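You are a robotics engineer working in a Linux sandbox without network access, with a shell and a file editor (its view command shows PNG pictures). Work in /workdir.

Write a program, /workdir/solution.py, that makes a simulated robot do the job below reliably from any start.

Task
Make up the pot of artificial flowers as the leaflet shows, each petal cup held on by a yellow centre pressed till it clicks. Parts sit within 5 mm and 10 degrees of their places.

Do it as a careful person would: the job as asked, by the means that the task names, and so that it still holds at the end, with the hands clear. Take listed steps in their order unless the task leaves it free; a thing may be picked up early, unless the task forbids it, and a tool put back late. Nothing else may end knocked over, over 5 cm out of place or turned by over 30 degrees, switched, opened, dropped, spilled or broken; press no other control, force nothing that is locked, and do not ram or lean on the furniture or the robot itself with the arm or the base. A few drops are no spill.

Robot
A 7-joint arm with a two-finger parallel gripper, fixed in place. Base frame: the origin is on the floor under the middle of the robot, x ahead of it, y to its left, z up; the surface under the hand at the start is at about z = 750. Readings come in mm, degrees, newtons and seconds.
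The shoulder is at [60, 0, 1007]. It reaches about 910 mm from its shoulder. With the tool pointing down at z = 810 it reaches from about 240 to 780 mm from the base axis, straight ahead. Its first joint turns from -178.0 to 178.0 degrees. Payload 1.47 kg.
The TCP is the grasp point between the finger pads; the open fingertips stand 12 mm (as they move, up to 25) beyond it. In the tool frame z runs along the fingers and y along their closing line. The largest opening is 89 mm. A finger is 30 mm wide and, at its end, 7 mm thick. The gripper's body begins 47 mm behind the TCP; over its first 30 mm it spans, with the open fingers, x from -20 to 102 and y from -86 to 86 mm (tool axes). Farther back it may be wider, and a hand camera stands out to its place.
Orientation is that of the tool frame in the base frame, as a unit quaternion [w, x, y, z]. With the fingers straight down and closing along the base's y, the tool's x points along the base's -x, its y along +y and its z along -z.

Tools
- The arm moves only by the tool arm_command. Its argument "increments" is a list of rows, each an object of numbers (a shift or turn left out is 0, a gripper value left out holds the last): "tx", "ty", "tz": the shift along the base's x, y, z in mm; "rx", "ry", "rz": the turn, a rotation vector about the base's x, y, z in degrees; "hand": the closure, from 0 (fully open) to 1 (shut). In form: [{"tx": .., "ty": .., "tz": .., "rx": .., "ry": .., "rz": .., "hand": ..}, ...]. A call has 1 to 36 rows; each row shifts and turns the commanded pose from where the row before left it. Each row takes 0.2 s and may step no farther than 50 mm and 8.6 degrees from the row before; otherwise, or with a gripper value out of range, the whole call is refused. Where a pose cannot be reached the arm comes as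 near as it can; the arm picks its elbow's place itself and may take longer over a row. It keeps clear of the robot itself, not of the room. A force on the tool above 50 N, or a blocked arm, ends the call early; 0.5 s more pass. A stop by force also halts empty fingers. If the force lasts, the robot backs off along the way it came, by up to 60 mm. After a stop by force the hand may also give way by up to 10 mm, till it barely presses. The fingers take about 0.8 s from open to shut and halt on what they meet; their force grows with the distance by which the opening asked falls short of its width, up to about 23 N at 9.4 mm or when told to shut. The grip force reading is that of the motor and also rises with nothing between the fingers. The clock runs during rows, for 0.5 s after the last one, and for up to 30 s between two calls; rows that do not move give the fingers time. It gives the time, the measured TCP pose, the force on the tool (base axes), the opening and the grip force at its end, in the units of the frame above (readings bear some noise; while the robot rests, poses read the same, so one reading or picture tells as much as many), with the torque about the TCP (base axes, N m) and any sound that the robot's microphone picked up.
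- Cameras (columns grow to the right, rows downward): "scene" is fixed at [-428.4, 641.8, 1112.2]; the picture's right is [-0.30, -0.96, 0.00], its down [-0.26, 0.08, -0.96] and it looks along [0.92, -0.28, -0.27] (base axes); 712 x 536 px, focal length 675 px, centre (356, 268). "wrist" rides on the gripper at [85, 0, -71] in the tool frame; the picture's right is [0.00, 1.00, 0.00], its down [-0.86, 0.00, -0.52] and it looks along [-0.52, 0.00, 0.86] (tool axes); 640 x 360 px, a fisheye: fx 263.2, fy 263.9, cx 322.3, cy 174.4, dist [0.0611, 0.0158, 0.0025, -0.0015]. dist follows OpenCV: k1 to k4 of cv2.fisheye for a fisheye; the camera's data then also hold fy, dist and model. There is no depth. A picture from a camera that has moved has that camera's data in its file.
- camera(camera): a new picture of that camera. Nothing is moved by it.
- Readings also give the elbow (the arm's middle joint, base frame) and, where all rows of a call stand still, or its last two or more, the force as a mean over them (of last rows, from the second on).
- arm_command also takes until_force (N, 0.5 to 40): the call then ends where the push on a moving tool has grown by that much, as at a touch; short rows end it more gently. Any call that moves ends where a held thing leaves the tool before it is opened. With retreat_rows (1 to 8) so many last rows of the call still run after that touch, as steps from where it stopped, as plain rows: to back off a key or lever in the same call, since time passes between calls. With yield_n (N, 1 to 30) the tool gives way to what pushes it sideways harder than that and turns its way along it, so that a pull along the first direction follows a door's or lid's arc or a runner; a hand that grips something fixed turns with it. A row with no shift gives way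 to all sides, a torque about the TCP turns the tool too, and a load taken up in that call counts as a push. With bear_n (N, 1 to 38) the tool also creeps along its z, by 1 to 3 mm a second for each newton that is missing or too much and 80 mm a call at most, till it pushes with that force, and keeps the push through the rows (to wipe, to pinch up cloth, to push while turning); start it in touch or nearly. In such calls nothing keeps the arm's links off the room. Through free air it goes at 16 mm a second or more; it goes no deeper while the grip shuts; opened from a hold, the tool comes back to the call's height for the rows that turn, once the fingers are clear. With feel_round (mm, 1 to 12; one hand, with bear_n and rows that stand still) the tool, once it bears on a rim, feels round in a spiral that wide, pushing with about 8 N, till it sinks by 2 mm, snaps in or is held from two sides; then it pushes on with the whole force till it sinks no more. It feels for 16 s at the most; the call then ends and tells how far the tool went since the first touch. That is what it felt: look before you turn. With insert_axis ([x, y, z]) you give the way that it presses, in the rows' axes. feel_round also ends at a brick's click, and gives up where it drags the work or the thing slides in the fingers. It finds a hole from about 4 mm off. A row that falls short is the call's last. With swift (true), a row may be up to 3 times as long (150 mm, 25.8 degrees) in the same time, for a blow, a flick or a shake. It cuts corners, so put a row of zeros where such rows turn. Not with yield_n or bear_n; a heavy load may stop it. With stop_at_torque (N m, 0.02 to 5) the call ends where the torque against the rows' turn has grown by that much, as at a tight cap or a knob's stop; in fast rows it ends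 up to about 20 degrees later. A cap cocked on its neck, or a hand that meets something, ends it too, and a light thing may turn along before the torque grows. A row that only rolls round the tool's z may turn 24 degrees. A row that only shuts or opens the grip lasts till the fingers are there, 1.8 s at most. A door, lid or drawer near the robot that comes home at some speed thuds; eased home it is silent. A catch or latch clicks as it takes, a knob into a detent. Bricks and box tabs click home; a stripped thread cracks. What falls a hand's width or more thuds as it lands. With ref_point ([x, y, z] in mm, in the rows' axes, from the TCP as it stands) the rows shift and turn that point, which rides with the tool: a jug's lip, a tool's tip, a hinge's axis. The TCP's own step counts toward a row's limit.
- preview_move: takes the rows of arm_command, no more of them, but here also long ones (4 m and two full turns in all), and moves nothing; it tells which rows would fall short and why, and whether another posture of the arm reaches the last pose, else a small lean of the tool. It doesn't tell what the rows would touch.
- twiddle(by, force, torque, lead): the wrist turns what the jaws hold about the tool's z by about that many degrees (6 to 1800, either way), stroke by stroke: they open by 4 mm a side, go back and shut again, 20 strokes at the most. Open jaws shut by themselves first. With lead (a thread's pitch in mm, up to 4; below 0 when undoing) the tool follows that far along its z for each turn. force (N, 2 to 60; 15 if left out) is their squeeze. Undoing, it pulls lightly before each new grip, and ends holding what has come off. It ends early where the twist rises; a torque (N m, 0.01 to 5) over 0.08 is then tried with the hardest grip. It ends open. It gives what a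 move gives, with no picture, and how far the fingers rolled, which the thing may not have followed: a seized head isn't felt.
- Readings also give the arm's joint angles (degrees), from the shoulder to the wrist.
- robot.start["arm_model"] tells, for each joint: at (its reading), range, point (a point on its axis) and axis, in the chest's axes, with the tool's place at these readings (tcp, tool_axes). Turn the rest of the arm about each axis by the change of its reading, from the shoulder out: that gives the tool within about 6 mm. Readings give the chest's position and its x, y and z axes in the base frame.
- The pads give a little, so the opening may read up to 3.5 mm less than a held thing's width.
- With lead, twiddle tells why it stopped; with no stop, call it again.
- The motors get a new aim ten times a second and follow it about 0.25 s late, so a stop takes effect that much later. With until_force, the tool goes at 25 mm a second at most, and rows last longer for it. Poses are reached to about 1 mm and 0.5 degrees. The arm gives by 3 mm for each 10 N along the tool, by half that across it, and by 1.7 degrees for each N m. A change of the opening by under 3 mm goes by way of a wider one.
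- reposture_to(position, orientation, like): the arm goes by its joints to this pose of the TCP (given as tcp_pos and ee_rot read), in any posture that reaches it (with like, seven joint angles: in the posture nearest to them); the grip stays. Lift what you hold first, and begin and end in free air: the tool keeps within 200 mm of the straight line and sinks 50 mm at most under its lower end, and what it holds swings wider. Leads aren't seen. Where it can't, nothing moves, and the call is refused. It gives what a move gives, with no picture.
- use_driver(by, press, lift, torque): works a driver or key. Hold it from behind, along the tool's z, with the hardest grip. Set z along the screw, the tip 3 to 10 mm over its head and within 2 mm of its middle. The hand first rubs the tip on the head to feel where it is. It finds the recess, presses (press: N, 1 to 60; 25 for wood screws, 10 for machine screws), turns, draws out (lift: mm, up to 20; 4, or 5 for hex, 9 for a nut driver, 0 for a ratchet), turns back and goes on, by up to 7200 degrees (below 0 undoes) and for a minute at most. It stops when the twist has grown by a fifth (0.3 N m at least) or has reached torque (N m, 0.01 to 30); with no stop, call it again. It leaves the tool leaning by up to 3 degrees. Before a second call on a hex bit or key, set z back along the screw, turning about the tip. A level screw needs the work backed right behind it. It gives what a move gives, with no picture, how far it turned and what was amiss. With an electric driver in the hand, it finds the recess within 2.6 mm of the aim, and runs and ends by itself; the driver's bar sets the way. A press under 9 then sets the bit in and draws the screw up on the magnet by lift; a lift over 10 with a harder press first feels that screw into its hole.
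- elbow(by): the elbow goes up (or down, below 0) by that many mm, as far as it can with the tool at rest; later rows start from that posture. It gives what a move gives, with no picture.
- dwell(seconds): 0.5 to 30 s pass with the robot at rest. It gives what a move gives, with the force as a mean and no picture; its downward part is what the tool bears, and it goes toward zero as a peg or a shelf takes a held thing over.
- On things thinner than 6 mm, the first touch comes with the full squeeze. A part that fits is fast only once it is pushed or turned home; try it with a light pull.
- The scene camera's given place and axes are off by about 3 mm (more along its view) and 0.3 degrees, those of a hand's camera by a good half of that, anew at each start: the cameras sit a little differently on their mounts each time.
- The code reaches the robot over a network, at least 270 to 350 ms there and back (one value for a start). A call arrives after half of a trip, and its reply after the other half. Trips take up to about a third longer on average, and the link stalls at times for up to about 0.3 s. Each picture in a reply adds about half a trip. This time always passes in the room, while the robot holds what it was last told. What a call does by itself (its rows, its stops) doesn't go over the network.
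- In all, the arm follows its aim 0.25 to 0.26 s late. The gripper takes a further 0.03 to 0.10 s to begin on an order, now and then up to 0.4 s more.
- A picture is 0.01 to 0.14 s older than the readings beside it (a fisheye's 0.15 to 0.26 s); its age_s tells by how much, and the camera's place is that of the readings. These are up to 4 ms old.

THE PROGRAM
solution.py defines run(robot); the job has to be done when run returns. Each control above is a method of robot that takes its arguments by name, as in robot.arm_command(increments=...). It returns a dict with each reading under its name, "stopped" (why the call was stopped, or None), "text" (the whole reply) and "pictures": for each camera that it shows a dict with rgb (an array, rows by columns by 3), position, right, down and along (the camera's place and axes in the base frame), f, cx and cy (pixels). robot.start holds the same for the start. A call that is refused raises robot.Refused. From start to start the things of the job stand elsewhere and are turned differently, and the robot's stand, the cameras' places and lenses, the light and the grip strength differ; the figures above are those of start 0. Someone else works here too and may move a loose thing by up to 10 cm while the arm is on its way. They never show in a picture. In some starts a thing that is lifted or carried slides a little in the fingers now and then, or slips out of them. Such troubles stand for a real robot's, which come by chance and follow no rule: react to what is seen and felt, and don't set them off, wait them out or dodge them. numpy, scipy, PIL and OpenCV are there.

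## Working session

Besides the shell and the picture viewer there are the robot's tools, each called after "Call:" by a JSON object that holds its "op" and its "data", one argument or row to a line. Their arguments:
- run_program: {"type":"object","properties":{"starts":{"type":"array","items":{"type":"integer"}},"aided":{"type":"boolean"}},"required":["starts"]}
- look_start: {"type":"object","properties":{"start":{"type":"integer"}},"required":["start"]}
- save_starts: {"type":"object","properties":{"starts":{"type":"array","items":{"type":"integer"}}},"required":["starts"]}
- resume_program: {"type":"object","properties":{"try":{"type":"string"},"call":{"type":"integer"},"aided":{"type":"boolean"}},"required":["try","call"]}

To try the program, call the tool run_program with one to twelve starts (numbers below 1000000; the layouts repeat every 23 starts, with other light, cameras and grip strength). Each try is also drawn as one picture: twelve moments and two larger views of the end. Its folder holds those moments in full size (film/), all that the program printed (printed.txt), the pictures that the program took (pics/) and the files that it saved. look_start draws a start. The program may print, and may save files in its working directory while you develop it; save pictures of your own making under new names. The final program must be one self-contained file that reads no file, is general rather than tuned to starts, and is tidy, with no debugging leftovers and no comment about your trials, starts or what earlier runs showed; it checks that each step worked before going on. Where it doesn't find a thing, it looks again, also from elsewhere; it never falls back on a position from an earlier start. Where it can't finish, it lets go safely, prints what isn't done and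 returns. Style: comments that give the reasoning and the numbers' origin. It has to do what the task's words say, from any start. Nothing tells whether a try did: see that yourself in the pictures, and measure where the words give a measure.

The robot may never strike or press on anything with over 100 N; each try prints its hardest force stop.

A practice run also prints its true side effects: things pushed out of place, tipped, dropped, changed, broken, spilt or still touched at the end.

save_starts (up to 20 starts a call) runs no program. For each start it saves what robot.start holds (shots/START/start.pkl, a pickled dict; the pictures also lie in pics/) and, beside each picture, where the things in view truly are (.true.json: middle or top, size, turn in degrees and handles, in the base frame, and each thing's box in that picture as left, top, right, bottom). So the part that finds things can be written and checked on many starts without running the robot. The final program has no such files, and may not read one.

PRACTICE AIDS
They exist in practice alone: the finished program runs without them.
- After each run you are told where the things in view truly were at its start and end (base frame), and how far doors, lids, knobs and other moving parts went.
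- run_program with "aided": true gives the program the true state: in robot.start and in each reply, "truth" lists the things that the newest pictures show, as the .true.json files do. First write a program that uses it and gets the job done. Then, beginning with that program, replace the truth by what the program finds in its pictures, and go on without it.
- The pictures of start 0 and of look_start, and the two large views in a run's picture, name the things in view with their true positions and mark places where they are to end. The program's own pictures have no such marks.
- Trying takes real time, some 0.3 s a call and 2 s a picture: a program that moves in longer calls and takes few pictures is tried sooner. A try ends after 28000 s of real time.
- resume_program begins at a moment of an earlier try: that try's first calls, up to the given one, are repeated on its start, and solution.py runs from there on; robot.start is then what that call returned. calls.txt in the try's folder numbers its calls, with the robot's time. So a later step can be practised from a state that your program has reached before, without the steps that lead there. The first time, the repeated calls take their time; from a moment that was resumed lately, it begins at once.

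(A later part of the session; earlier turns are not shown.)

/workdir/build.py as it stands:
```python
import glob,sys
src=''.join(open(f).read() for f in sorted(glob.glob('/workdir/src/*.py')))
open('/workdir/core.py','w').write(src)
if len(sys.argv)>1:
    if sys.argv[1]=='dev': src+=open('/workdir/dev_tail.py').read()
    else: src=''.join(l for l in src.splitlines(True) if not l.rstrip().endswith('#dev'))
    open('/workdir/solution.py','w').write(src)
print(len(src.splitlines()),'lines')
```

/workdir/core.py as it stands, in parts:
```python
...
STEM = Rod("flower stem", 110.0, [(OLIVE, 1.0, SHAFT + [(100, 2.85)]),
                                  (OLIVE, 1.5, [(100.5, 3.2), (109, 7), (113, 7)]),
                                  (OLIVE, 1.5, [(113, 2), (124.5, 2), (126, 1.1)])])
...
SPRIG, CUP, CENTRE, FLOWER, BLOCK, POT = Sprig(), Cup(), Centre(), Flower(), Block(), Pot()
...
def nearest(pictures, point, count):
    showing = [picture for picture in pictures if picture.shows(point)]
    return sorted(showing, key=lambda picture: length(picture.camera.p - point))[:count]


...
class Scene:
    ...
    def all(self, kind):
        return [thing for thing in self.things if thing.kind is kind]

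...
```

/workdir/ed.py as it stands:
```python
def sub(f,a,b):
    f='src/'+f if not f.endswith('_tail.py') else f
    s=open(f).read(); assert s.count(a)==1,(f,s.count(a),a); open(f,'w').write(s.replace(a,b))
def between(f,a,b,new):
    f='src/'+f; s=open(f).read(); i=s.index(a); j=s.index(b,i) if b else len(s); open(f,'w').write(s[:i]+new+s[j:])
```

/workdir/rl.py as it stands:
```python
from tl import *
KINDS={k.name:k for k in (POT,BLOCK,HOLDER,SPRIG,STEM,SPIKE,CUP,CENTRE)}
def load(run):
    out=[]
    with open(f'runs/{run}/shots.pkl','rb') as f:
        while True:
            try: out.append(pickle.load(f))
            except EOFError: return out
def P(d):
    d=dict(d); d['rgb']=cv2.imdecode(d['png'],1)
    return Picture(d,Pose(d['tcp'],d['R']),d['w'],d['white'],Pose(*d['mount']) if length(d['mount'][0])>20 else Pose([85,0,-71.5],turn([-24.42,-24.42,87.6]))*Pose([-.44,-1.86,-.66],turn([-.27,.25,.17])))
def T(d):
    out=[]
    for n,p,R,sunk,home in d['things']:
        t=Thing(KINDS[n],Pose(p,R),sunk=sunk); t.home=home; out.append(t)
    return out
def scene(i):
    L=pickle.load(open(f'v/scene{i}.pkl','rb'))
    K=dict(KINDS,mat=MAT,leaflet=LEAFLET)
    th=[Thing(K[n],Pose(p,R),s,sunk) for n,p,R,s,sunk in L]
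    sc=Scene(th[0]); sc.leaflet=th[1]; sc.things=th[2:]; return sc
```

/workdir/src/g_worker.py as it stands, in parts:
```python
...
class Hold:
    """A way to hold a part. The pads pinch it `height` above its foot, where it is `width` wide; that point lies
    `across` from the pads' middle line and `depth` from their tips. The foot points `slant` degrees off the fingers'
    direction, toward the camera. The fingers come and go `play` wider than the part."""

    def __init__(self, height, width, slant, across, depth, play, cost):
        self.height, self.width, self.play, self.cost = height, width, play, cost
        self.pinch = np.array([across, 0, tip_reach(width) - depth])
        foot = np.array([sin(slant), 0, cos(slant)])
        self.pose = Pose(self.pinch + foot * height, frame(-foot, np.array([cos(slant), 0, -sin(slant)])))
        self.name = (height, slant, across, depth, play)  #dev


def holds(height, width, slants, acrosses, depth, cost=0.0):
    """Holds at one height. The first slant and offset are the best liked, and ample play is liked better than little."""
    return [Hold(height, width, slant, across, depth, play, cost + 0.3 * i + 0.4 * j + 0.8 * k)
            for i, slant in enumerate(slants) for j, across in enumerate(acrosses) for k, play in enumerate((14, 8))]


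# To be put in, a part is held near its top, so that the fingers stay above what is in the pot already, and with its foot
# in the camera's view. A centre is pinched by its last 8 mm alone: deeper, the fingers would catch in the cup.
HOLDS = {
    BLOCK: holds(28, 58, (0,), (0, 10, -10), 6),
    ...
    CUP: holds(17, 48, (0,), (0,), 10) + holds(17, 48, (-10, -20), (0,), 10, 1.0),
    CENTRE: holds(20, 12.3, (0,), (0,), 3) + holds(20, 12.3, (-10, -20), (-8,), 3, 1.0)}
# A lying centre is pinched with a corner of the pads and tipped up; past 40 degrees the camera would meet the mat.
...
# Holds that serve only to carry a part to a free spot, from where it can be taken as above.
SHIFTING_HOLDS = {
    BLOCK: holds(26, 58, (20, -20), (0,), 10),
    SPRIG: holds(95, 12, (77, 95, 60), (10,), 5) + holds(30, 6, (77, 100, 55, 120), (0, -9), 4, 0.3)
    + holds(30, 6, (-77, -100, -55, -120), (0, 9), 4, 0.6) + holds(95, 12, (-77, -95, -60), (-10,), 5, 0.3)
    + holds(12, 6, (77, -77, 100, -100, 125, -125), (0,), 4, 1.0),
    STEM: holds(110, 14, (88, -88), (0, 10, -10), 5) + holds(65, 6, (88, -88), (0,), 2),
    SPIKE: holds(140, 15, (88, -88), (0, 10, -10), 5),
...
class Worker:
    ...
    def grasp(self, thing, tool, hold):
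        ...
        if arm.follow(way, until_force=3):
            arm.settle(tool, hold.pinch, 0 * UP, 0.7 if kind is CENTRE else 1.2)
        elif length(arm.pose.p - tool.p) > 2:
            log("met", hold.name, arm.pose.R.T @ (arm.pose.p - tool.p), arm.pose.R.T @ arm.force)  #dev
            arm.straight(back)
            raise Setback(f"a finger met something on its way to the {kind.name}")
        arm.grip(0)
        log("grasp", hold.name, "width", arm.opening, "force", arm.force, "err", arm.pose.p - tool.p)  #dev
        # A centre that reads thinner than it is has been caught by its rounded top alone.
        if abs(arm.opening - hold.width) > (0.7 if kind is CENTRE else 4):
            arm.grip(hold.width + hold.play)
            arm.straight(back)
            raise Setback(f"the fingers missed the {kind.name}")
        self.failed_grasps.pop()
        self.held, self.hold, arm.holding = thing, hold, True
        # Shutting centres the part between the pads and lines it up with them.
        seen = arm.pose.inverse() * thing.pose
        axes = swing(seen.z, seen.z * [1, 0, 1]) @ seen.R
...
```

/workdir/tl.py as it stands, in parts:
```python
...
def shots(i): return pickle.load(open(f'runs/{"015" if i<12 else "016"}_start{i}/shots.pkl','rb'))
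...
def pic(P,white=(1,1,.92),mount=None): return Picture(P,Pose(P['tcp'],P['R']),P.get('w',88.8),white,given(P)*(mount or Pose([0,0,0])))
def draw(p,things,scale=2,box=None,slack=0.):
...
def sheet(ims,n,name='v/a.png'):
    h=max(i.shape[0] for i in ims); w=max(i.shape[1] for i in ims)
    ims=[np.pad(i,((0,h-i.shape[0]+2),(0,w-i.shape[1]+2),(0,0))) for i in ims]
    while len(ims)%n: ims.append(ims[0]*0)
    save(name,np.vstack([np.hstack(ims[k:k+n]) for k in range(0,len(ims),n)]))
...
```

```bash
cd /workdir && python - <<'E'
from ed import *
between('g_worker.py','''    SPRIG: holds(95, 12, (77, 95, 60)''','''    STEM: holds(110, 14, (88''','''    SPRIG: [hold for side in (1, -1) for hold in
            holds(96, 12, side * ACROSS_SPRIG, (side * 10,), 5) + holds(36, 6, side * ACROSS_SPRIG, (side * -11,), 4)
            + holds(26, 6, side * ACROSS_SPRIG, (0, 10, -10), 4, 0.3) + holds(9, 6, side * ACROSS_SPRIG, (10, -10), 4, 1.5)],
''')
sub('g_worker.py','''SHIFTING_HOLDS = {''','''ACROSS_SPRIG = np.array([77, 95, 60, 110, 45, 130])
SHIFTING_HOLDS = {''')
sub('g_worker.py','enumerate((14, 8))','enumerate((14, 8, 5))')
E
python build.py;  (python t_plan.py 8 9 1 4 > v/ra.txt 2>&1 &); python t_plan.py 11 2 21 20 > v/rb.txt 2>&1; sleep 30; cat v/ra.txt v/rb.txt | cut -c1-260; python - <<'E'
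from rl import *
S=shots(9); sc=scene(9); t=sc.all(SPRIG)
ps=[pic(s) for s in S]
ps=nearest(ps,t[2].middle,3)
sheet([draw(p,t,3,(t[2].middle,75)) for p in ps],3)
E
```

```text
1922 lines
8 cpu 41 robot 923 |blo 0.1 |spr 3.2 (96, 55, 9) |spr 3.6 (96, 45, 9) |spr inf SHIFT1.6/16 (36, np.int64(77), -11) ->t78 1.1 |spr inf SHIFT7.0/16 (96, np.int64(-130), -10) R14/7 ->t78 1.2 |ste 1.6 |ste 1.2 |ste 1.1 |ste 1.7 (110, 15, 0) |cup 0.9 |cup 0.7 |cup 
9 cpu 111 robot 825 |blo 0.3 |spr 1.0 R14/5 |spr 1.6 |spr inf SHIFT1.8/16 (36, np.int64(77), -11) ->t78 1.1 |spr inf SHIFTinf/16 !!be grasped where it is inf SHIFTinf/16 |spr inf SHIFTinf/16 |spr inf SHIFTinf/16 !!be grasped where it is inf SHIFTinf/16 |spr in
11 cpu 31 robot 744 |blo 0.2 |spr 1.1 |spr 1.0 |spr 3.1 (96, 65, 9) |spr inf SHIFT7.8/16 (9, np.int64(-60), 10) ->t78 1.3 |ste 1.3 |ste 1.2 |ste 1.2 |ste 1.3 R14/6 |cup 2.8 (17, -10, 0) |cup 1.0 |cup 1.5 |cup 3.7 (17, -20, 0) |cen 3.1 (20, -10, -8) |cen 0.7 |c
2 cpu 22 robot 695 |blo 0.1 |spr 1.4 R14/6 |spr 2.8 (96, 65, 9) |spr 4.2 (96, 65, 9) |spr inf SHIFT3.7/16 (26, np.int64(77), 10) R14/6 ->t78 1.1 |ste 1.6 |ste 1.2 |ste 1.2 |ste 1.2 |cup 0.9 |cup 0.7 |cup 2.8 (17, -10, 0) |cup !!petal cup: none 0.9 |cen 0.7 |ce
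21 cpu 38 robot 770 |blo 0.2 |spr 1.2 |spr 1.6 (96, 55, 9) |spr 7.1 (96, 65, 9) |spr inf SHIFT7.7/16 (26, np.int64(-130), -10) ->t78 1.3 |ste 1.2 |ste 1.2 |ste 1.2 |ste 3.6 (110, 40, -12) |cup 0.7 |cup 0.7 |cup 0.7 |cup 0.7 |cen 0.7 |cen 0.7 |cen 0.7 |cen 0.7 
20 cpu 38 robot 815 |blo 0.1 |spr 1.5 (96, 55, 9) |spr 1.5 (96, 55, 9) |spr inf SHIFT5.8/16 (36, np.int64(-60), 11) ->t78 1.2 |spr inf SHIFT5.4/16 (36, np.int64(-77), 11) ->t78 1.2 |ste 1.5 |ste 1.2 |ste 1.3 |ste 1.7 (110, 15, 0) |cup 3.1 (17, -10, 0) |cup 0.7
```

View /workdir/v/a.png

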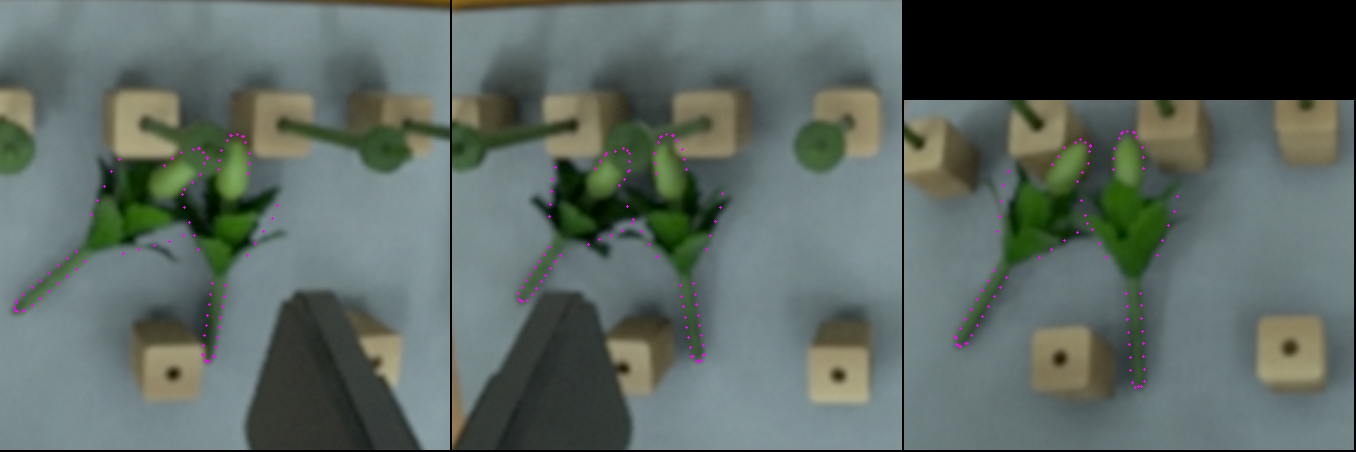

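```bash
cd /workdir && python - <<'E'
from ed import *
sub('g_worker.py','''holds(9, 6, side * ACROSS_SPRIG, (10, -10), 4, 1.5)],''','''holds(9, 6, side * ACROSS_SPRIG, (10, -10), 4, 1.5)
            + holds(62, 27, side * ACROSS_SPRIG, (side * -13,), 5, 4.0, leeway=25)],''')
sub('g_worker.py','''The fingers come and go `play` wider than the part."""

    def __init__(self, height, width, slant, across, depth, play, cost):
        self.height, self.width, self.play, self.cost = height, width, play, cost''','''The fingers come and go `play` wider than the part, and have got it if they shut to
    within `leeway` of its width."""

    def __init__(self, height, width, slant, across, depth, play, cost, leeway):
        self.height, self.width, self.play, self.cost, self.leeway = height, width, play, cost, leeway''')
sub('g_worker.py','depth, cost=0.0):','depth, cost=0.0, leeway=4.0):')
sub('g_worker.py','0.4 * j + 0.8 * k)','0.4 * j + 0.8 * k, leeway)')
sub('g_worker.py','''    CENTRE: holds(20, 12.3, (0,), (0,), 3) + holds(20, 12.3, (-10, -20), (-8,), 3, 1.0)}''','''    CENTRE: holds(20, 12.3, (0,), (0,), 3, leeway=0.7) + holds(20, 12.3, (-10, -20), (-8,), 3, 1.0, leeway=0.7)}''')
sub('g_worker.py','''        # A centre that reads thinner than it is has been caught by its rounded top alone.
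        if abs(arm.opening - hold.width) > (0.7 if kind is CENTRE else 4):''','''        if abs(arm.opening - hold.width) > hold.leeway:''')
sub('g_worker.py','''deeper, the fingers would catch in the cup.
''','''deeper, the fingers would catch in the cup; and
# if it reads any thinner than it is, it has been caught by its rounded top.
''')
sub('g_worker.py','self.name = (height, slant, across, depth, play)','self.name = (height, int(slant), across, depth, play)')
E
python build.py; python t_plan.py 9 | cut -c1-300; python build.py dev
```

```text
1924 lines
9 cpu 56 robot 834 |blo 0.3 |spr 1.0 |spr 1.6 |spr inf SHIFT1.8/16 (36, 77, -11) ->t78 1.1 |spr inf SHIFT6.7/16 (62, -77, 13) ->t78 1.2 |ste 1.6 |ste 1.2 |ste 1.1 |ste 1.2 |cup 1.9 |cup 0.7 |cup 0.7 |cup 2.0 |cen 3.3 (20, -10, -8) |cen 0.7 |cen 0.7 |cen 0.7 |spi 0.0
1963 lines
```

Call:
{"op": "run_program", "data": {
  "starts": [7,0,2,3,6,9,10,21]
}}

```text
start 7: the program ran to its end; ended at 1134 s after 501 calls; force stops 0; side effects: none; picture: runs/023_start7/film.png
truly, at the start (base frame, mm): square pot middle [508.0, 107.0, 791.0], turned -90.0 degrees; stem block middle [336.0, 138.0, 775.0], turned 46.0 degrees; flower stem middle [584.0, 227.0, 825.0], turned -90.0 degrees; petal cup middle [478.0, 1.0, 770.0], turned -2.0 degrees; flower stem middle [584.0, 282.0, 825.0], turned -90.0 degrees; petal cup middle [475.0, -83.0, 770.0], turned 158.0 degrees; flower stem middle [584.0, 337.0, 825.0], turned -90.0 degrees; petal cup middle [396.0, 30.0, 770.0], turned -108.0 degrees; flower stem middle [584.0, 392.0, 825.0], turned -90.0 degrees; petal cup middle [337.0, -120.0, 770.0], turned -47.0 degrees; leaf sprig middle [666.0, -36.0, 768.0], turned 102.0 degrees; leaf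 sprig middle [520.0, 445.0, 768.0], turned 148.0 degrees; leaf sprig middle [447.0, 307.0, 773.0], turned -8.0 degrees; leaf sprig middle [369.0, 279.0, 776.0], turned -165.0 degrees; bud spike middle [568.0, -53.0, 848.0], turned -90.0 degrees; flower centre middle [593.0, -142.0, 770.0], turned 75.0 degrees
truly, at the end (base frame, mm): square pot middle [509.0, 107.0, 791.0], turned -90.0 degrees; stem block middle [508.0, 108.0, 819.0], turned 0.0 degrees; flower stem middle [508.0, 139.0, 870.0], turned 55.0 degrees; petal cup middle [509.0, 55.0, 927.0], turned -167.0 degrees; flower stem middle [540.0, 107.0, 870.0], turned -58.0 degrees; petal cup middle [560.0, 107.0, 927.0], turned -104.0 degrees; flower stem middle [476.0, 108.0, 870.0], turned -35.0 degrees; petal cup middle [455.0, 109.0, 927.0], turned -95.0 degrees; flower stem middle [508.0, 76.0, 870.0], turned 2.0 degrees; petal cup middle [508.0, 160.0, 927.0], turned 104.0 degrees; leaf sprig middle [536.0, 79.0, 855.0], turned 75.0 degrees; leaf sprig middle [480.0, 136.0, 855.0], turned -171.0 degrees; leaf sprig middle [536.0, 136.0, 856.0], turned -78.0 degrees; leaf sprig middle [480.0, 79.0, 856.0], turned 98.0 degrees; bud spike middle [510.0, 106.0, 896.0], turned 15.0 degrees; flower centre middle [508.0, 162.0, 933.0], turned -76.0 degrees

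start 0: the program ran to its end; ended at 1086 s after 511 calls; force stops 0; side effects: none; picture: runs/023_start0/film.png
truly, at the start (base frame, mm): square pot middle [413.0, 414.0, 791.0], turned -50.0 degrees; stem block middle [141.0, 590.0, 775.0], turned -91.0 degrees; flower stem middle [395.0, 579.0, 825.0], turned -45.0 degrees; petal cup middle [481.0, 322.0, 770.0], turned 14.0 degrees; flower stem middle [357.0, 618.0, 825.0], turned -45.0 degrees; petal cup middle [535.0, 223.0, 770.0], turned 122.0 degrees; flower stem middle [318.0, 658.0, 825.0], turned -45.0 degrees; petal cup middle [375.0, 267.0, 770.0], turned 100.0 degrees; flower stem middle [280.0, 697.0, 825.0], turned -45.0 degrees; petal cup middle [472.0, 162.0, 770.0], turned -99.0 degrees; leaf sprig middle [296.0, 510.0, 773.0], turned 169.0 degrees; leaf sprig middle [110.0, 517.0, 771.0], turned -25.0 degrees; leaf sprig middle [235.0, 362.0, 770.0], turned -82.0 degrees; leaf sprig middle [226.0, 593.0, 774.0], turned 7.0 degrees; bud spike middle [581.0, 369.0, 848.0], turned -45.0 degrees; flower centre middle [622.0, 280.0, 770.0], turned -121.0 degrees
truly, at the end (base frame, mm): square pot middle [413.0, 414.0, 791.0], turned -50.0 degrees; stem block middle [412.0, 414.0, 819.0], turned -49.0 degrees; flower stem middle [392.0, 438.0, 870.0], turned 143.0 degrees; petal cup middle [482.0, 240.0, 781.0], turned 3.0 degrees; flower stem middle [436.0, 434.0, 870.0], turned -60.0 degrees; petal cup middle [453.0, 447.0, 927.0], turned 89.0 degrees; flower stem middle [476.0, 301.0, 770.0], turned 18.0 degrees; petal cup middle [268.0, 355.0, 781.0], turned -96.0 degrees; flower stem middle [329.0, 359.0, 770.0], turned 92.0 degrees; petal cup middle [379.0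, 455.0, 927.0], turned 85.0 degrees; leaf sprig middle [452.0, 411.0, 855.0], turned -175.0 degrees; leaf sprig middle [372.0, 417.0, 856.0], turned 128.0 degrees; leaf sprig middle [415.0, 453.0, 855.0], turned 124.0 degrees; leaf sprig middle [409.0, 374.0, 856.0], turned 102.0 degrees; bud spike middle [413.0, 416.0, 896.0], turned -46.0 degrees; flower centre middle [263.0, 354.0, 781.0], turned 54.0 degrees
flower centre: the flower centre did not stay in its place
flower centre: the petal cup is not in its place
flower centre: the flower centre did not stay in its place
flower centre: the flower centre is no longer where it was
flower centre: there is no clear place to look from
flower centre: there is no clear place to look from
flower centre: there is no clear place to look from
flower centre: there is no clear place to look from
petal cup: the petal cup is no longer where it was
petal cup: the petal cup is no longer where it was
petal cup: there is no clear place to look from
petal cup: there is no clear place to look from
petal cup: there is no clear place to look from
petal cup: there is no clear place to look from
flower centre: there is no clear place to look from
flower centre: there is no clear place to look from
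flower centre: there is no clear place to look from
flower centre: there is no clear place to look from
flower centre: there is no clear place to look from
flower centre: there is no clear place to look from

start 2: the program ran to its end; ended at 1340 s after 583 calls; force stops 0; side effects: none; picture: runs/023_start2/film.png
truly, at the start (base frame, mm): square pot middle [502.0, -9.0, 791.0], turned -89.0 degrees; stem block middle [367.0, -11.0, 775.0], turned -89.0 degrees; flower stem middle [575.0, 112.0, 825.0], turned -89.0 degrees; petal cup middle [433.0, -125.0, 770.0], turned -89.0 degrees; flower stem middle [574.0, 167.0, 825.0], turned -89.0 degrees; petal cup middle [435.0, -210.0, 770.0], turned -89.0 degrees; flower stem middle [573.0, 222.0, 825.0], turned -89.0 degrees; petal cup middle [289.0, -82.0, 766.0], turned 14.0 degrees; flower stem middle [572.0, 277.0, 825.0], turned -89.0 degrees; petal cup middle [333.0, -178.0, 770.0], turned 153.0 degrees; leaf sprig middle [420.0, 78.0, 773.0], turned 52.0 degrees; leaf sprig middle [568.0, -55.0, 773.0], turned -26.0 degrees; leaf sprig middle [506.0, 322.0, 768.0], turned 140.0 degrees; leaf sprig middle [389.0, 234.0, 773.0], turned 53.0 degrees; bud spike middle [564.0, -168.0, 848.0], turned -89.0 degrees; flower centre middle [639.0, -274.0, 762.0], turned -8.0 degrees
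truly, at the end (base frame, mm): square pot middle [502.0, -9.0, 791.0], turned -89.0 degrees; stem block middle [502.0, -9.0, 819.0], turned 1.0 degrees; flower stem middle [470.0, -11.0, 870.0], turned -35.0 degrees; petal cup middle [504.0, -62.0, 927.0], turned -105.0 degrees; flower stem middle [503.0, -41.0, 870.0], turned 2.0 degrees; petal cup middle [450.0, -12.0, 927.0], turned -45.0 degrees; flower stem middle [487.0, 103.0, 803.0], turned 11.0 degrees; petal cup middle [554.0, -8.0, 927.0], turned 77.0 degrees; flower stem middle [534.0, -8.0, 870.0], turned 1.0 degrees; petal cup middle [480.0, 161.0, 784.0], turned 168.0 degrees; leaf sprig middle [530.0, 20.0, 855.0], turned -177.0 degrees; leaf sprig middle [473.0, 18.0, 855.0], turned -104.0 degrees; leaf sprig middle [531.0, -38.0, 855.0], turned 55.0 degrees; leaf sprig middle [474.0, -38.0, 855.0], turned -74.0 degrees; bud spike middle [501.0, -8.0, 896.0], turned -89.0 degrees; flower centre middle [448.0, -12.0, 933.0], turned 54.0 degrees
petal cup: the petal cup is no longer where it was
flower centre: the flower centre did not stay in its place
flower centre: the petal cup is not in its place
petal cup: the petal cup is no longer where it was
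petal cup: the petal cup is no longer where it was
petal cup: the petal cup is no longer where it was
petal cup: the petal cup is no longer where it was
petal cup: the petal cup is no longer where it was
petal cup: the petal cup is no longer where it was

start 3: the program ran to its end; ended at 1344 s after 777 calls; force stops 0; side effects: none; picture: runs/023_start3/film.png
truly, at the start (base frame, mm): square pot middle [541.0, 41.0, 791.0], turned -65.0 degrees; stem block middle [355.0, 17.0, 775.0], turned -118.0 degrees; flower stem middle [592.0, 151.0, 825.0], turned -89.0 degrees; petal cup middle [497.0, -66.0, 770.0], turned -82.0 degrees; flower stem middle [591.0, 206.0, 825.0], turned -89.0 degrees; petal cup middle [465.0, -186.0, 770.0], turned -107.0 degrees; flower stem middle [591.0, 261.0, 825.0], turned -89.0 degrees; petal cup middle [340.0, -91.0, 770.0], turned -113.0 degrees; flower stem middle [590.0, 316.0, 825.0], turned -89.0 degrees; petal cup middle [340.0, -188.0, 770.0], turned -55.0 degrees; leaf sprig middle [465.0, 335.0, 772.0], turned 90.0 degrees; leaf sprig middle [301.0, 300.0, 767.0], turned -167.0 degrees; leaf sprig middle [403.0, 81.0, 773.0], turned -25.0 degrees; leaf sprig middle [550.0, 338.0, 777.0], turned 110.0 degrees; bud spike middle [580.0, -129.0, 848.0], turned -89.0 degrees; flower centre middle [709.0, -224.0, 762.0], turned 131.0 degrees
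truly, at the end (base frame, mm): square pot middle [541.0, 41.0, 791.0], turned -65.0 degrees; stem block middle [463.0, -3.0, 787.0], turned -161.0 degrees; flower stem middle [592.0, 151.0, 825.0], turned -89.0 degrees; petal cup middle [497.0, -66.0, 770.0], turned -82.0 degrees; flower stem middle [591.0, 206.0, 825.0], turned -89.0 degrees; petal cup middle [465.0, -186.0, 770.0], turned -107.0 degrees; flower stem middle [591.0, 261.0, 825.0], turned -89.0 degrees; petal cup middle [340.0, -91.0, 770.0], turned -113.0 degrees; flower stem middle [590.0, 316.0, 825.0], turned -89.0 degrees; petal cup middle [340.0, -188.0, 770.0], turned -55.0 degrees; leaf sprig middle [465.0, 335.0, 772.0], turned 90.0 degrees; leaf sprig middle [301.0, 300.0, 767.0], turned -167.0 degrees; leaf sprig middle [403.0, 81.0, 773.0], turned -25.0 degrees; leaf sprig middle [550.0, 338.0, 777.0], turned 110.0 degrees; bud spike middle [580.0, -129.0, 848.0], turned -89.0 degrees; flower centre middle [709.0, -224.0, 762.0], turned 131.0 degrees
stem block: it slipped out of the fingers
stem block: no stem block is to be found
stem block: no stem block is to be found
stem block: no stem block is to be found
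stem block: no stem block is to be found
stem block: no stem block is to be found
stem block: no stem block is to be found
stem block: no stem block is to be found
stem block: no stem block is to be found
stem block: no stem block is to be found
stem block: no stem block is to be found
stem block: no stem block is to be found

start 6: the program ran to its end; ended at 1571 s after 688 calls; force stops 0; side effects: none; picture: runs/023_start6/film.png
truly, at the start (base frame, mm): square pot middle [402.0, 388.0, 791.0], turned -45.0 degrees; stem block middle [264.0, 312.0, 775.0], turned -166.0 degrees; flower stem middle [370.0, 526.0, 825.0], turned -45.0 degrees; petal cup middle [446.0, 272.0, 770.0], turned 97.0 degrees; flower stem middle [331.0, 565.0, 825.0], turned -45.0 degrees; petal cup middle [510.0, 181.0, 770.0], turned 162.0 degrees; flower stem middle [293.0, 604.0, 825.0], turned -45.0 degrees; petal cup middle [309.0, 174.0, 764.0], turned 49.0 degrees; flower stem middle [254.0, 643.0, 825.0], turned -45.0 degrees; petal cup middle [426.0, 91.0, 770.0], turned 158.0 degrees; leaf sprig middle [535.0, 446.0, 768.0], turned 101.0 degrees; leaf sprig middle [77.0, 436.0, 770.0], turned -140.0 degrees; leaf sprig middle [264.0, 382.0, 773.0], turned -55.0 degrees; leaf sprig middle [162.0, 601.0, 770.0], turned -67.0 degrees; bud spike middle [558.0, 318.0, 848.0], turned -45.0 degrees; flower centre middle [682.0, 194.0, 756.0], turned -135.0 degrees
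truly, at the end (base frame, mm): square pot middle [402.0, 389.0, 791.0], turned -45.0 degrees; stem block middle [402.0, 389.0, 819.0], turned -135.0 degrees; flower stem middle [129.0, 486.0, 770.0], turned 99.0 degrees; petal cup middle [296.0, 243.0, 781.0], turned -64.0 degrees; flower stem middle [424.0, 412.0, 870.0], turned -34.0 degrees; petal cup middle [438.0, 428.0, 927.0], turned 157.0 degrees; flower stem middle [425.0, 367.0, 870.0], turned 34.0 degrees; petal cup middle [441.0, 232.0, 770.0], turned -152.0 degrees; flower stem middle [326.0, 295.0, 770.0], turned -21.0 degrees; petal cup middle [189.0, 483.0, 781.0], turned 121.0 degrees; leaf sprig middle [442.0, 390.0, 855.0], turned 140.0 degrees; leaf sprig middle [362.0, 390.0, 855.0], turned -60.0 degrees; leaf sprig middle [401.0, 349.0, 855.0], turned -77.0 degrees; leaf sprig middle [402.0, 429.0, 855.0], turned -128.0 degrees; bud spike middle [404.0, 387.0, 896.0], turned -165.0 degrees; flower centre middle [484.0, 122.0, 770.0], turned 11.0 degrees
petal cup: the flower stem is not in its place
flower centre: the flower centre did not stay in its place
flower centre: the petal cup is not in its place
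flower centre: the flower centre did not stay in its place
flower centre: the flower centre is no longer where it was
flower centre: the flower centre is no longer where it was
flower centre: the flower centre is no longer where it was
flower centre: the flower centre is no longer where it was
flower centre: the flower centre is no longer where it was
flower stem: the flower stem is no longer where it was
flower stem: the flower stem is no longer where it was
flower stem: the flower stem is no longer where it was
flower stem: the flower stem is no longer where it was
flower stem: the flower stem is no longer where it was
flower stem: the flower stem is no longer where it was
petal cup: the flower stem is not in its place
flower centre: it slipped out of the fingers
flower centre: the petal cup is not in its place

start 9: the program ran to its end; ended at 1847 s after 796 calls; force stops 0; side effects: none; picture: runs/023_start9/film.png
truly, at the start (base frame, mm): square pot middle [436.0, 354.0, 791.0], turned -43.0 degrees; stem block middle [314.0, 261.0, 775.0], turned 153.0 degrees; flower stem middle [399.0, 491.0, 825.0], turned -43.0 degrees; petal cup middle [473.0, 200.0, 770.0], turned 59.0 degrees; flower stem middle [358.0, 528.0, 825.0], turned -43.0 degrees; petal cup middle [535.0, 167.0, 770.0], turned -43.0 degrees; flower stem middle [318.0, 566.0, 825.0], turned -43.0 degrees; petal cup middle [383.0, 105.0, 764.0], turned -141.0 degrees; flower stem middle [278.0, 603.0, 825.0], turned -43.0 degrees; petal cup middle [478.0, 56.0, 770.0], turned -165.0 degrees; leaf sprig middle [306.0, 497.0, 773.0], turned 151.0 degrees; leaf sprig middle [275.0, 540.0, 775.0], turned 84.0 degrees; leaf sprig middle [260.0, 307.0, 780.0], turned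 179.0 degrees; leaf sprig middle [119.0, 430.0, 773.0], turned -127.0 degrees; bud spike middle [594.0, 289.0, 848.0], turned -43.0 degrees; flower centre middle [675.0, 246.0, 770.0], turned -160.0 degrees
truly, at the end (base frame, mm): square pot middle [441.0, 355.0, 791.0], turned -44.0 degrees; stem block middle [440.0, 355.0, 819.0], turned 137.0 degrees; flower stem middle [418.0, 332.0, 870.0], turned 11.0 degrees; petal cup middle [475.0, 394.0, 927.0], turned 111.0 degrees; flower stem middle [398.0, 377.0, 831.0], turned -123.0 degrees; petal cup middle [370.0, 407.0, 785.0], turned -92.0 degrees; flower stem middle [462.0, 379.0, 870.0], turned 100.0 degrees; petal cup middle [471.0, 140.0, 770.0], turned -91.0 degrees; flower stem middle [288.0, 606.0, 825.0], turned -44.0 degrees; petal cup middle [403.0, 318.0, 927.0], turned 122.0 degrees; leaf sprig middle [481.0, 356.0, 855.0], turned 122.0 degrees; leaf sprig middle [441.0, 315.0, 855.0], turned -50.0 degrees; leaf sprig middle [401.0, 354.0, 856.0], turned 88.0 degrees; leaf sprig middle [439.0, 395.0, 855.0], turned -168.0 degrees; bud spike middle [443.0, 357.0, 896.0], turned 50.0 degrees; flower centre middle [383.0, 224.0, 770.0], turned -55.0 degrees
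leaf sprig: the fingers missed the leaf sprig
leaf sprig: the fingers missed the leaf sprig
leaf sprig: the fingers missed the leaf sprig
leaf sprig: the fingers missed the leaf sprig
leaf sprig: the leaf sprig is no longer where it was
leaf sprig: it slipped out of the fingers
leaf sprig: the leaf sprig is caught
leaf sprig: there is no clear way there
flower stem: the flower stem is no longer where it was
flower stem: the flower stem is no longer where it was
flower stem: the flower stem is no longer where it was
flower stem: the flower stem is no longer where it was
flower stem: the flower stem is no longer where it was
flower stem: the flower stem is no longer where it was
flower stem: the flower stem is no longer where it was
flower stem: the flower stem is no longer where it was
flower stem: the flower stem is no longer where it was
flower stem: the flower stem is no longer where it was
flower stem: there is no clear place to look from
flower stem: the flower stem is no longer where it was
flower stem: there is no clear place to look from
flower stem: the flower stem is no longer where it was
flower centre: the flower centre did not stay in its place
flower centre: the petal cup is not in its place
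bud spike: the bud spike does not go in
bud spike: the bud spike is no longer where it was
bud spike: the bud spike does not show in the fingers
flower stem: the flower stem is no longer where it was
flower stem: the flower stem is no longer where it was
flower stem: the flower stem is no longer where it was
flower stem: the flower stem is no longer where it was
flower stem: the flower stem is no longer where it was
flower stem: the flower stem is no longer where it was
petal cup: the flower stem is not in its place
flower centre: the flower centre is no longer where it was

start 10: the program ran to its end; ended at 1328 s after 615 calls; force stops 0; side effects: none; picture: runs/023_start10/film.png
truly, at the start (base frame, mm): square pot middle [386.0, 508.0, 791.0], turned 112.0 degrees; stem block middle [238.0, 391.0, 775.0], turned -139.0 degrees; flower stem middle [335.0, 632.0, 825.0], turned -45.0 degrees; petal cup middle [422.0, 401.0, 770.0], turned 135.0 degrees; flower stem middle [296.0, 671.0, 825.0], turned -45.0 degrees; petal cup middle [503.0, 321.0, 770.0], turned 170.0 degrees; flower stem middle [257.0, 710.0, 825.0], turned -45.0 degrees; petal cup middle [330.0, 322.0, 770.0], turned -171.0 degrees; flower stem middle [218.0, 749.0, 825.0], turned -45.0 degrees; petal cup middle [383.0, 170.0, 764.0], turned -143.0 degrees; leaf sprig middle [282.0, 589.0, 773.0], turned -147.0 degrees; leaf sprig middle [55.0, 610.0, 773.0], turned -43.0 degrees; leaf sprig middle [122.0, 489.0, 773.0], turned -116.0 degrees; leaf sprig middle [95.0, 679.0, 770.0], turned -132.0 degrees; bud spike middle [522.0, 424.0, 848.0], turned -45.0 degrees; flower centre middle [655.0, 347.0, 770.0], turned -61.0 degrees
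truly, at the end (base frame, mm): square pot middle [386.0, 508.0, 791.0], turned 112.0 degrees; stem block middle [385.0, 508.0, 819.0], turned -158.0 degrees; flower stem middle [414.0, 521.0, 870.0], turned -25.0 degrees; petal cup middle [404.0, 459.0, 927.0], turned -83.0 degrees; flower stem middle [372.0, 537.0, 870.0], turned 33.0 degrees; petal cup middle [433.0, 529.0, 927.0], turned 144.0 degrees; flower stem middle [277.0, 513.0, 770.0], turned 61.0 degrees; petal cup middle [363.0, 556.0, 927.0], turned 78.0 degrees; flower stem middle [397.0, 479.0, 870.0], turned 124.0 degrees; petal cup middle [222.0, 538.0, 781.0], turned 32.0 degrees; leaf sprig middle [422.0, 493.0, 856.0], turned -152.0 degrees; leaf sprig middle [400.0, 545.0, 855.0], turned -133.0 degrees; leaf sprig middle [347.0, 523.0, 855.0], turned -63.0 degrees; leaf sprig middle [370.0, 471.0, 856.0], turned 110.0 degrees; bud spike middle [383.0, 507.0, 896.0], turned -45.0 degrees; flower centre middle [362.0, 558.0, 933.0], turned -115.0 degrees
petal cup: the petal cup cannot be put in as it is held
flower centre: the flower centre did not stay in its place
flower centre: the petal cup is not in its place
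flower centre: the petal cup is not in its place
petal cup: the petal cup is no longer where it was
petal cup: the petal cup is no longer where it was
petal cup: the petal cup is no longer where it was
petal cup: the petal cup is no longer where it was
petal cup: the petal cup is no longer where it was
petal cup: the petal cup is no longer where it was

start 21: the program ran to its end; ended at 1623 s after 701 calls; force stops 0; side effects: none; picture: runs/023_start21/film.png
truly, at the start (base frame, mm): square pot middle [585.0, -33.0, 791.0], turned -53.0 degrees; stem block middle [392.0, -91.0, 775.0], turned -136.0 degrees; flower stem middle [584.0, 60.0, 825.0], turned -90.0 degrees; petal cup middle [479.0, -174.0, 770.0], turned 147.0 degrees; flower stem middle [584.0, 115.0, 825.0], turned -90.0 degrees; petal cup middle [439.0, -260.0, 770.0], turned -90.0 degrees; flower stem middle [584.0, 170.0, 825.0], turned -90.0 degrees; petal cup middle [377.0, -187.0, 770.0], turned 113.0 degrees; flower stem middle [584.0, 225.0, 825.0], turned -90.0 degrees; petal cup middle [354.0, -260.0, 770.0], turned -90.0 degrees; leaf sprig middle [362.0, 285.0, 768.0], turned -151.0 degrees; leaf sprig middle [316.0, 15.0, 770.0], turned 47.0 degrees; leaf sprig middle [636.0, -142.0, 768.0], turned -58.0 degrees; leaf sprig middle [493.0, 40.0, 792.0], turned -22.0 degrees; bud spike middle [569.0, -220.0, 848.0], turned -90.0 degrees; flower centre middle [662.0, -360.0, 762.0], turned 23.0 degrees
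truly, at the end (base frame, mm): square pot middle [585.0, -33.0, 791.0], turned -53.0 degrees; stem block middle [584.0, -33.0, 819.0], turned -143.0 degrees; flower stem middle [604.0, -58.0, 870.0], turned -42.0 degrees; petal cup middle [627.0, -3.0, 927.0], turned -57.0 degrees; flower stem middle [610.0, -15.0, 870.0], turned 1.0 degrees; petal cup middle [617.0, -74.0, 927.0], turned 5.0 degrees; flower stem middle [557.0, 106.0, 770.0], turned 20.0 degrees; petal cup middle [549.0, 166.0, 781.0], turned -169.0 degrees; flower stem middle [505.0, -117.0, 763.0], turned 58.0 degrees; petal cup middle [518.0, -7.0, 775.0], turned -108.0 degrees; leaf sprig middle [590.0, 7.0, 855.0], turned 140.0 degrees; leaf sprig middle [544.0, -27.0, 855.0], turned -134.0 degrees; leaf sprig middle [579.0, -73.0, 856.0], turned 142.0 degrees; leaf sprig middle [623.0, -39.0, 855.0], turned -150.0 degrees; bud spike middle [587.0, -34.0, 896.0], turned -89.0 degrees; flower centre middle [628.0, -2.0, 933.0], turned 121.0 degrees
petal cup: the petal cup is no longer where it was
flower centre: the flower centre did not stay in its place
flower centre: the petal cup is not in its place
flower centre: the flower centre did not stay in its place
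flower centre: the petal cup is not in its place
petal cup: the petal cup is no longer where it was
petal cup: the petal cup is no longer where it was
petal cup: there is no clear way there
petal cup: the petal cup is no longer where it was
petal cup: the petal cup cannot be grasped where it is
petal cup: the petal cup is no longer where it was
petal cup: the petal cup is no longer where it was
petal cup: the petal cup cannot be grasped where it is
petal cup: the petal cup cannot be grasped where it is
petal cup: the petal cup cannot be grasped where it is
petal cup: the petal cup cannot be grasped where it is
petal cup: the petal cup cannot be grasped where it is
```

```bash
cd /workdir; for s in 0 2 6 10 21 9; do echo "=== $s"; grep -n -B9 "did not stay" runs/023_start$s/log.txt | head -10 | cut -c1-230; done
```

```text
=== 0
165-c375 p101 grasp (20 0 0 3 14) width 12.30 force [-0.6 0.4 -0.1] err [0.1 0.4 -0.1]
166-c377 p102 held <centre [622.2 278.8 796.1] t0.5 b42 s0.82> foot [0.2 0.4 0.1] turn 0.47 (0.82 0.79) shows 0.82
167-c381 p104 held <centre [362.3 373.3 969.1] t17.7 b-142 s0.80> foot [0.2 0.0 0.3] turn 0.50 (0.80 0.75) shows 0.80
168-c381 p104 stem <flower [387.7 394.4 867.7] t18.1 b-141 s0.55> tip moved [-0.2 -0.1 -0.1] (0.54 0.56)
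169-c386 p104    >> (heard: snap stopped in row 21: the force on the tool changed by as much as was asked; the commanded pose now lies on the row's line, as far along as the tool got)
170-c386 p104 push flower centre foot [1.0 -0.2 1.4] force [-0.1 -0.8 -1.9] True (heard: snap)
171-c390 p105 check <centre [371.8 381.4 931.0] t18.0 b-141 s0.00> [0.1 0.1 0.0]
172-c392 p106 check <centre [371.7 381.3 930.9] t18.1 b-141 s0.00> [-0.0 0.0 -0.0]
173-c394 p107 check <centre [371.7 381.3 930.9] t18.1 b-141 s0.00> [0.0 0.0 0.0]
174:c394 p107 PRINT flower centre: the flower centre did not stay in its place
=== 2
156-c359 p98 grasp (20 0 0 3 14) width 12.40 force [-0.3 0.5 0.5] err [-0.2 -0.0 -0.5]
157-c361 p99 held <centre [466.4 -325.4 795.9] t0.0 b64 s0.81> foot [0.4 -0.1 0.3] turn 0.05 (0.81 0.81) shows 0.81
158-c365 p101 held <centre [497.1 57.0 968.9] t18.9 b93 s0.78> foot [-0.2 -0.1 -0.1] turn 0.41 (0.78 0.77) shows 0.78
159-c365 p101 stem <flower [499.7 23.7 868.3] t19.4 b93 s0.56> tip moved [-0.0 1.1 -0.2] (0.50 0.46)
160-c368 p101    >> (heard: snap stopped in row 22: the force on the tool changed by as much as was asked; the commanded pose now lies on the row's line, as far along as the tool got)
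161-c368 p101 push flower centre foot [-0.1 0.1 1.2] force [0.2 -0.6 0.3] True (heard: snap)
162-c372 p102 check <centre [498.8 46.2 930.9] t19.6 b93 s0.00> [0.4 0.4 -0.1]
163-c374 p103 check <centre [503.4 44.3 931.5] t18.6 b86 s0.01> [5.0 -1.4 0.5]
164-c376 p104 check <centre [498.4 45.8 931.0] t19.4 b93 s0.00> [-0.0 0.0 -0.0]
165:c376 p104 PRINT flower centre: the flower centre did not stay in its place
=== 6
162-c368 p100 grasp (20 0 0 3 14) width 12.70 force [0.8 -0.3 0.6] err [0.5 0.4 0.5]
163-c370 p101 held <centre [546.9 137.5 794.0] t0.0 b-175 s0.84> foot [0.0 -0.7 0.0] turn 0.14 (0.84 0.76) shows 0.84
164-c375 p103 held <centre [356.8 434.7 968.3] t18.0 b135 s0.84> foot [0.3 -0.2 0.3] turn 0.30 (0.84 0.82) shows 0.84
165-c375 p103 stem <flower [379.9 411.9 868.2] t18.1 b136 s0.54> tip moved [0.1 0.2 0.0] (0.47 0.45)
166-c380 p103    >> (heard: snap stopped in row 24: the force on the tool changed by as much as was asked; the commanded pose now lies on the row's line, as far along as the tool got)
167-c380 p103 push flower centre foot [-1.4 0.9 0.9] force [-0.8 -0.4 -1.3] True (heard: snap)
168-c384 p104 check <centre [365.2 426.4 931.4] t18.1 b136 s0.00> [-0.0 0.0 -0.0]
169-c386 p105 check <centre [365.2 426.4 931.4] t18.1 b136 s0.00> [0.0 -0.0 0.0]
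170-c388 p106 check <centre [365.2 426.4 931.4] t18.1 b136 s0.00> [-0.0 0.0 -0.0]
171:c388 p106 PRINT flower centre: the flower centre did not stay in its place
=== 10
182-c419 p110 grasp (20 0 0 3 14) width 12.30 force [0.8 -0.8 1.5] err [0.4 0.3 0.2]
183-c421 p111 held <centre [564.5 296.5 795.9] t1.3 b85 s0.77> foot [-0.0 0.3 0.0] turn 1.06 (0.77 0.76) shows 0.77
184-c425 p113 held <centre [325.7 485.5 969.0] t18.1 b-163 s0.83> foot [0.2 0.2 0.2] turn 0.12 (0.83 0.82) shows 0.83
185-c425 p113 stem <flower [355.7 496.0 867.8] t18.4 b-160 s0.54> tip moved [-0.7 -0.7 -0.1] (0.42 0.60)
186-c429 p113    >> (heard: snap stopped in row 22: the force on the tool changed by as much as was asked; the commanded pose now lies on the row's line, as far along as the tool got)
187-c429 p113 push flower centre foot [0.9 1.2 1.8] force [0.3 -0.1 -1.0] True (heard: snap)
188-c433 p114 check <centre [336.0 489.0 930.9] t18.4 b-160 s0.00> [0.0 -0.0 0.0]
189-c435 p115 check <centre [336.0 489.0 930.9] t18.4 b-160 s0.00> [0.0 0.0 0.0]
190-c437 p116 check <centre [336.0 489.0 930.9] t18.4 b-160 s0.00> [-0.0 -0.0 -0.0]
191:c437 p116 PRINT flower centre: the flower centre did not stay in its place
=== 21
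181-c438 p107 grasp (20 0 0 3 14) width 12.50 force [0.3 0.6 0.0] err [0.0 0.4 -0.1]
182-c440 p108 held <centre [482.9 -309.0 795.5] t0.1 b58 s0.88> foot [0.6 -0.6 0.5] turn 0.17 (0.88 0.77) shows 0.88
183-c444 p110 held <centre [544.9 18.0 968.9] t17.7 b126 s0.83> foot [0.2 0.1 0.2] turn 0.28 (0.83 0.82) shows 0.83
184-c444 p110 stem <flower [565.2 -7.6 868.2] t18.2 b126 s0.56> tip moved [0.2 0.8 -0.1] (0.43 0.54)
185-c448 p110    >> (heard: snap stopped in row 23: the force on the tool changed by as much as was asked; the commanded pose now lies on the row's line, as far along as the tool got)
186-c448 p110 push flower centre foot [0.3 -1.1 0.9] force [-0.2 -0.6 -1.4] True (heard: snap)
187-c452 p111 check <centre [553.0 9.3 931.3] t18.2 b126 s0.00> [-0.0 -0.0 -0.0]
188-c454 p112 check <centre [556.1 4.3 933.1] t15.2 b126 s0.04> [3.1 -5.0 1.8]
189-c456 p113 check <centre [553.0 9.3 931.3] t18.2 b126 s0.00> [0.0 0.0 -0.0]
190:c456 p113 PRINT flower centre: the flower centre did not stay in its place
=== 9
230-c423 p125 grasp (20 0 0 3 14) width 12.50 force [-0.1 0.9 0.1] err [-0.2 -0.4 0.3]
231-c425 p126 held <centre [622.5 145.6 795.6] t0.3 b144 s0.73> foot [-0.1 0.5 -0.1] turn 0.10 (0.73 0.65) shows 0.73
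232-c429 p128 held <centre [488.8 312.3 968.7] t18.1 b-43 s0.87> foot [0.2 0.0 0.2] turn 0.17 (0.87 0.87) shows 0.87
233-c429 p128 stem <flower [464.1 334.4 868.3] t18.3 b-41 s0.54> tip moved [0.4 0.6 0.0] (0.37 0.48)
234-c433 p128    >> (heard: snap stopped in row 24: the force on the tool changed by as much as was asked; the commanded pose now lies on the row's line, as far along as the tool got)
235-c433 p128 push flower centre foot [-0.7 0.1 1.1] force [1.3 0.7 -1.7] True (heard: snap)
236-c437 p129 check <centre [479.8 320.7 931.4] t18.3 b-41 s0.00> [-0.0 -0.0 -0.0]
237-c439 p130 check <centre [479.8 320.7 931.4] t18.3 b-41 s0.00> [-0.0 0.0 0.0]
238-c441 p131 check <centre [479.8 320.7 931.4] t18.3 b-41 s0.00> [0.0 0.0 0.0]
239:c441 p131 PRINT flower centre: the flower centre did not stay in its place
```

```bash
cd /workdir && for s in 7 0 2 6 10 21 9; do echo "=== $s"; grep -E "push flower centre|did not stay" runs/023_start$s/log.txt | cut -c1-150; done; cat t_show.py
```

```text
=== 7
c392 p104 push flower centre foot [0.3 0.0 0.6] force [0.4 -0.1 -1.5] True (heard: snap)
c419 p110 push flower centre foot [0.5 0.3 1.4] force [0.7 -1.0 -0.5] True (heard: snap)
c441 p116 push flower centre foot [0.3 1.2 0.8] force [0.0 -0.1 -1.0] True (heard: snap)
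c463 p122 push flower centre foot [0.4 0.2 1.2] force [1.1 0.5 -1.4] True (heard: snap)
=== 0
c336 p92 push flower centre foot [1.3 1.2 2.0] force [0.7 -0.7 -1.3] True (heard: snap)
c361 p98 push flower centre foot [0.7 -0.1 0.8] force [0.5 -0.5 -1.4] True (heard: snap)
c386 p104 push flower centre foot [1.0 -0.2 1.4] force [-0.1 -0.8 -1.9] True (heard: snap)
c394 p107 PRINT flower centre: the flower centre did not stay in its place
c450 p125 push flower centre foot [-0.8 -0.6 2.5] force [-0.6 -0.1 -1.0] True (heard: snap)
c458 p128 PRINT flower centre: the flower centre did not stay in its place
=== 2
c368 p101 push flower centre foot [-0.1 0.1 1.2] force [0.2 -0.6 0.3] True (heard: snap)
c376 p104 PRINT flower centre: the flower centre did not stay in its place
c448 p130 push flower centre foot [1.1 -1.1 1.7] force [1.5 0.1 -1.3] True (heard: snap)
c474 p136 push flower centre foot [-0.0 0.4 1.2] force [0.8 0.5 -1.2] True (heard: snap)
c500 p142 push flower centre foot [0.2 -0.2 0.3] force [0.3 -0.6 -0.9] True (heard: snap)
=== 6
c357 p97 push flower centre foot [0.3 -0.6 1.4] force [0.1 -0.0 -1.0] True (heard: snap)
c380 p103 push flower centre foot [-1.4 0.9 0.9] force [-0.8 -0.4 -1.3] True (heard: snap)
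c388 p106 PRINT flower centre: the flower centre did not stay in its place
c445 p124 push flower centre foot [-1.1 -1.4 1.1] force [0.5 0.4 -1.0] True (heard: snap)
c453 p127 PRINT flower centre: the flower centre did not stay in its place
=== 10
c386 p101 push flower centre foot [0.2 -0.0 1.8] force [-0.1 0.1 -1.1] True (heard: snap)
c408 p107 push flower centre foot [0.3 -0.9 2.3] force [-0.6 0.4 -1.3] True (heard: snap)
c429 p113 push flower centre foot [0.9 1.2 1.8] force [0.3 -0.1 -1.0] True (heard: snap)
c437 p116 PRINT flower centre: the flower centre did not stay in its place
c544 p153 push flower centre foot [1.3 0.4 0.9] force [0.2 0.9 -2.0] True (heard: snap)
=== 21
c424 p104 push flower centre foot [-0.6 0.0 1.6] force [1.2 -0.3 -1.7] True (heard: snap)
c448 p110 push flower centre foot [0.3 -1.1 0.9] force [-0.2 -0.6 -1.4] True (heard: snap)
c456 p113 PRINT flower centre: the flower centre did not stay in its place
c519 p131 push flower centre foot [-1.4 -0.6 0.5] force [0.1 0.0 -0.8] True (heard: snap)
c528 p134 PRINT flower centre: the flower centre did not stay in its place
c593 p152 push flower centre foot [-0.8 -0.1 2.1] force [-0.3 0.6 -1.0] True (heard: snap)
=== 9
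c410 p122 push flower centre foot [-1.2 -1.0 1.5] force [0.3 -0.6 -1.1] True (heard: snap)
c433 p128 push flower centre foot [-0.7 0.1 1.1] force [1.3 0.7 -1.7] True (heard: snap)
c441 p131 PRINT flower centre: the flower centre did not stay in its place
c781 p229 push flower centre foot [0.6 0.4 1.9] force [0.6 -0.2 0.4] True (heard: snap)
from rl import *
import sys
run=sys.argv[1]; D=load(run); ims=[]
box=None
for a in sys.argv[2:]:
    if a.startswith('b'): box=list(map(int,a[1:].split(','))); continue
    n=int(a.rstrip('d')); d=D[n]; p=P(d)
    th=T(D[min(n+1,len(D)-1)]) if a.endswith('d') else []
    x0,y0,x1,y1,s=box or (0,0,640,360,1)
    im=draw(p,[t for t in T(d)] if a.endswith('d') else [],s)[y0*s:y1*s,x0*s:x1*s]
    ims.append(label(np.ascontiguousarray(im),n))
sheet(ims,max(1,min(len(ims),1500//ims[0].shape[1])))
```

```bash
cd /workdir && python t_show.py 023_start0 b170,60,470,340,1 104 105 106 107 98 99 92 93; grep -n "" runs/023_start0/calls.txt | sed -n '386,391p' | cut -c1-260; ls runs/023_start0 runs/023_start0/film | head -30
```

```text
386:386 800.1 s arm_command
387:387 802.2 s arm_command
388:388 803.9 s arm_command
389:389 805.5 s arm_command
390:390 805.8 s camera
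391:391 808.8 s arm_command
runs/023_start0:
calls.txt
film
film.png
log.txt
pics
printed.txt
shots.pkl
solution.py

runs/023_start0/film:
00_0s.png
01_44s.png
02_92s.png
03_130s.png
04_182s.png
05_268s.png
06_332s.png
07_461s.png
08_647s.png
09_806s.png
10_947s.png
11_1086s.png
```

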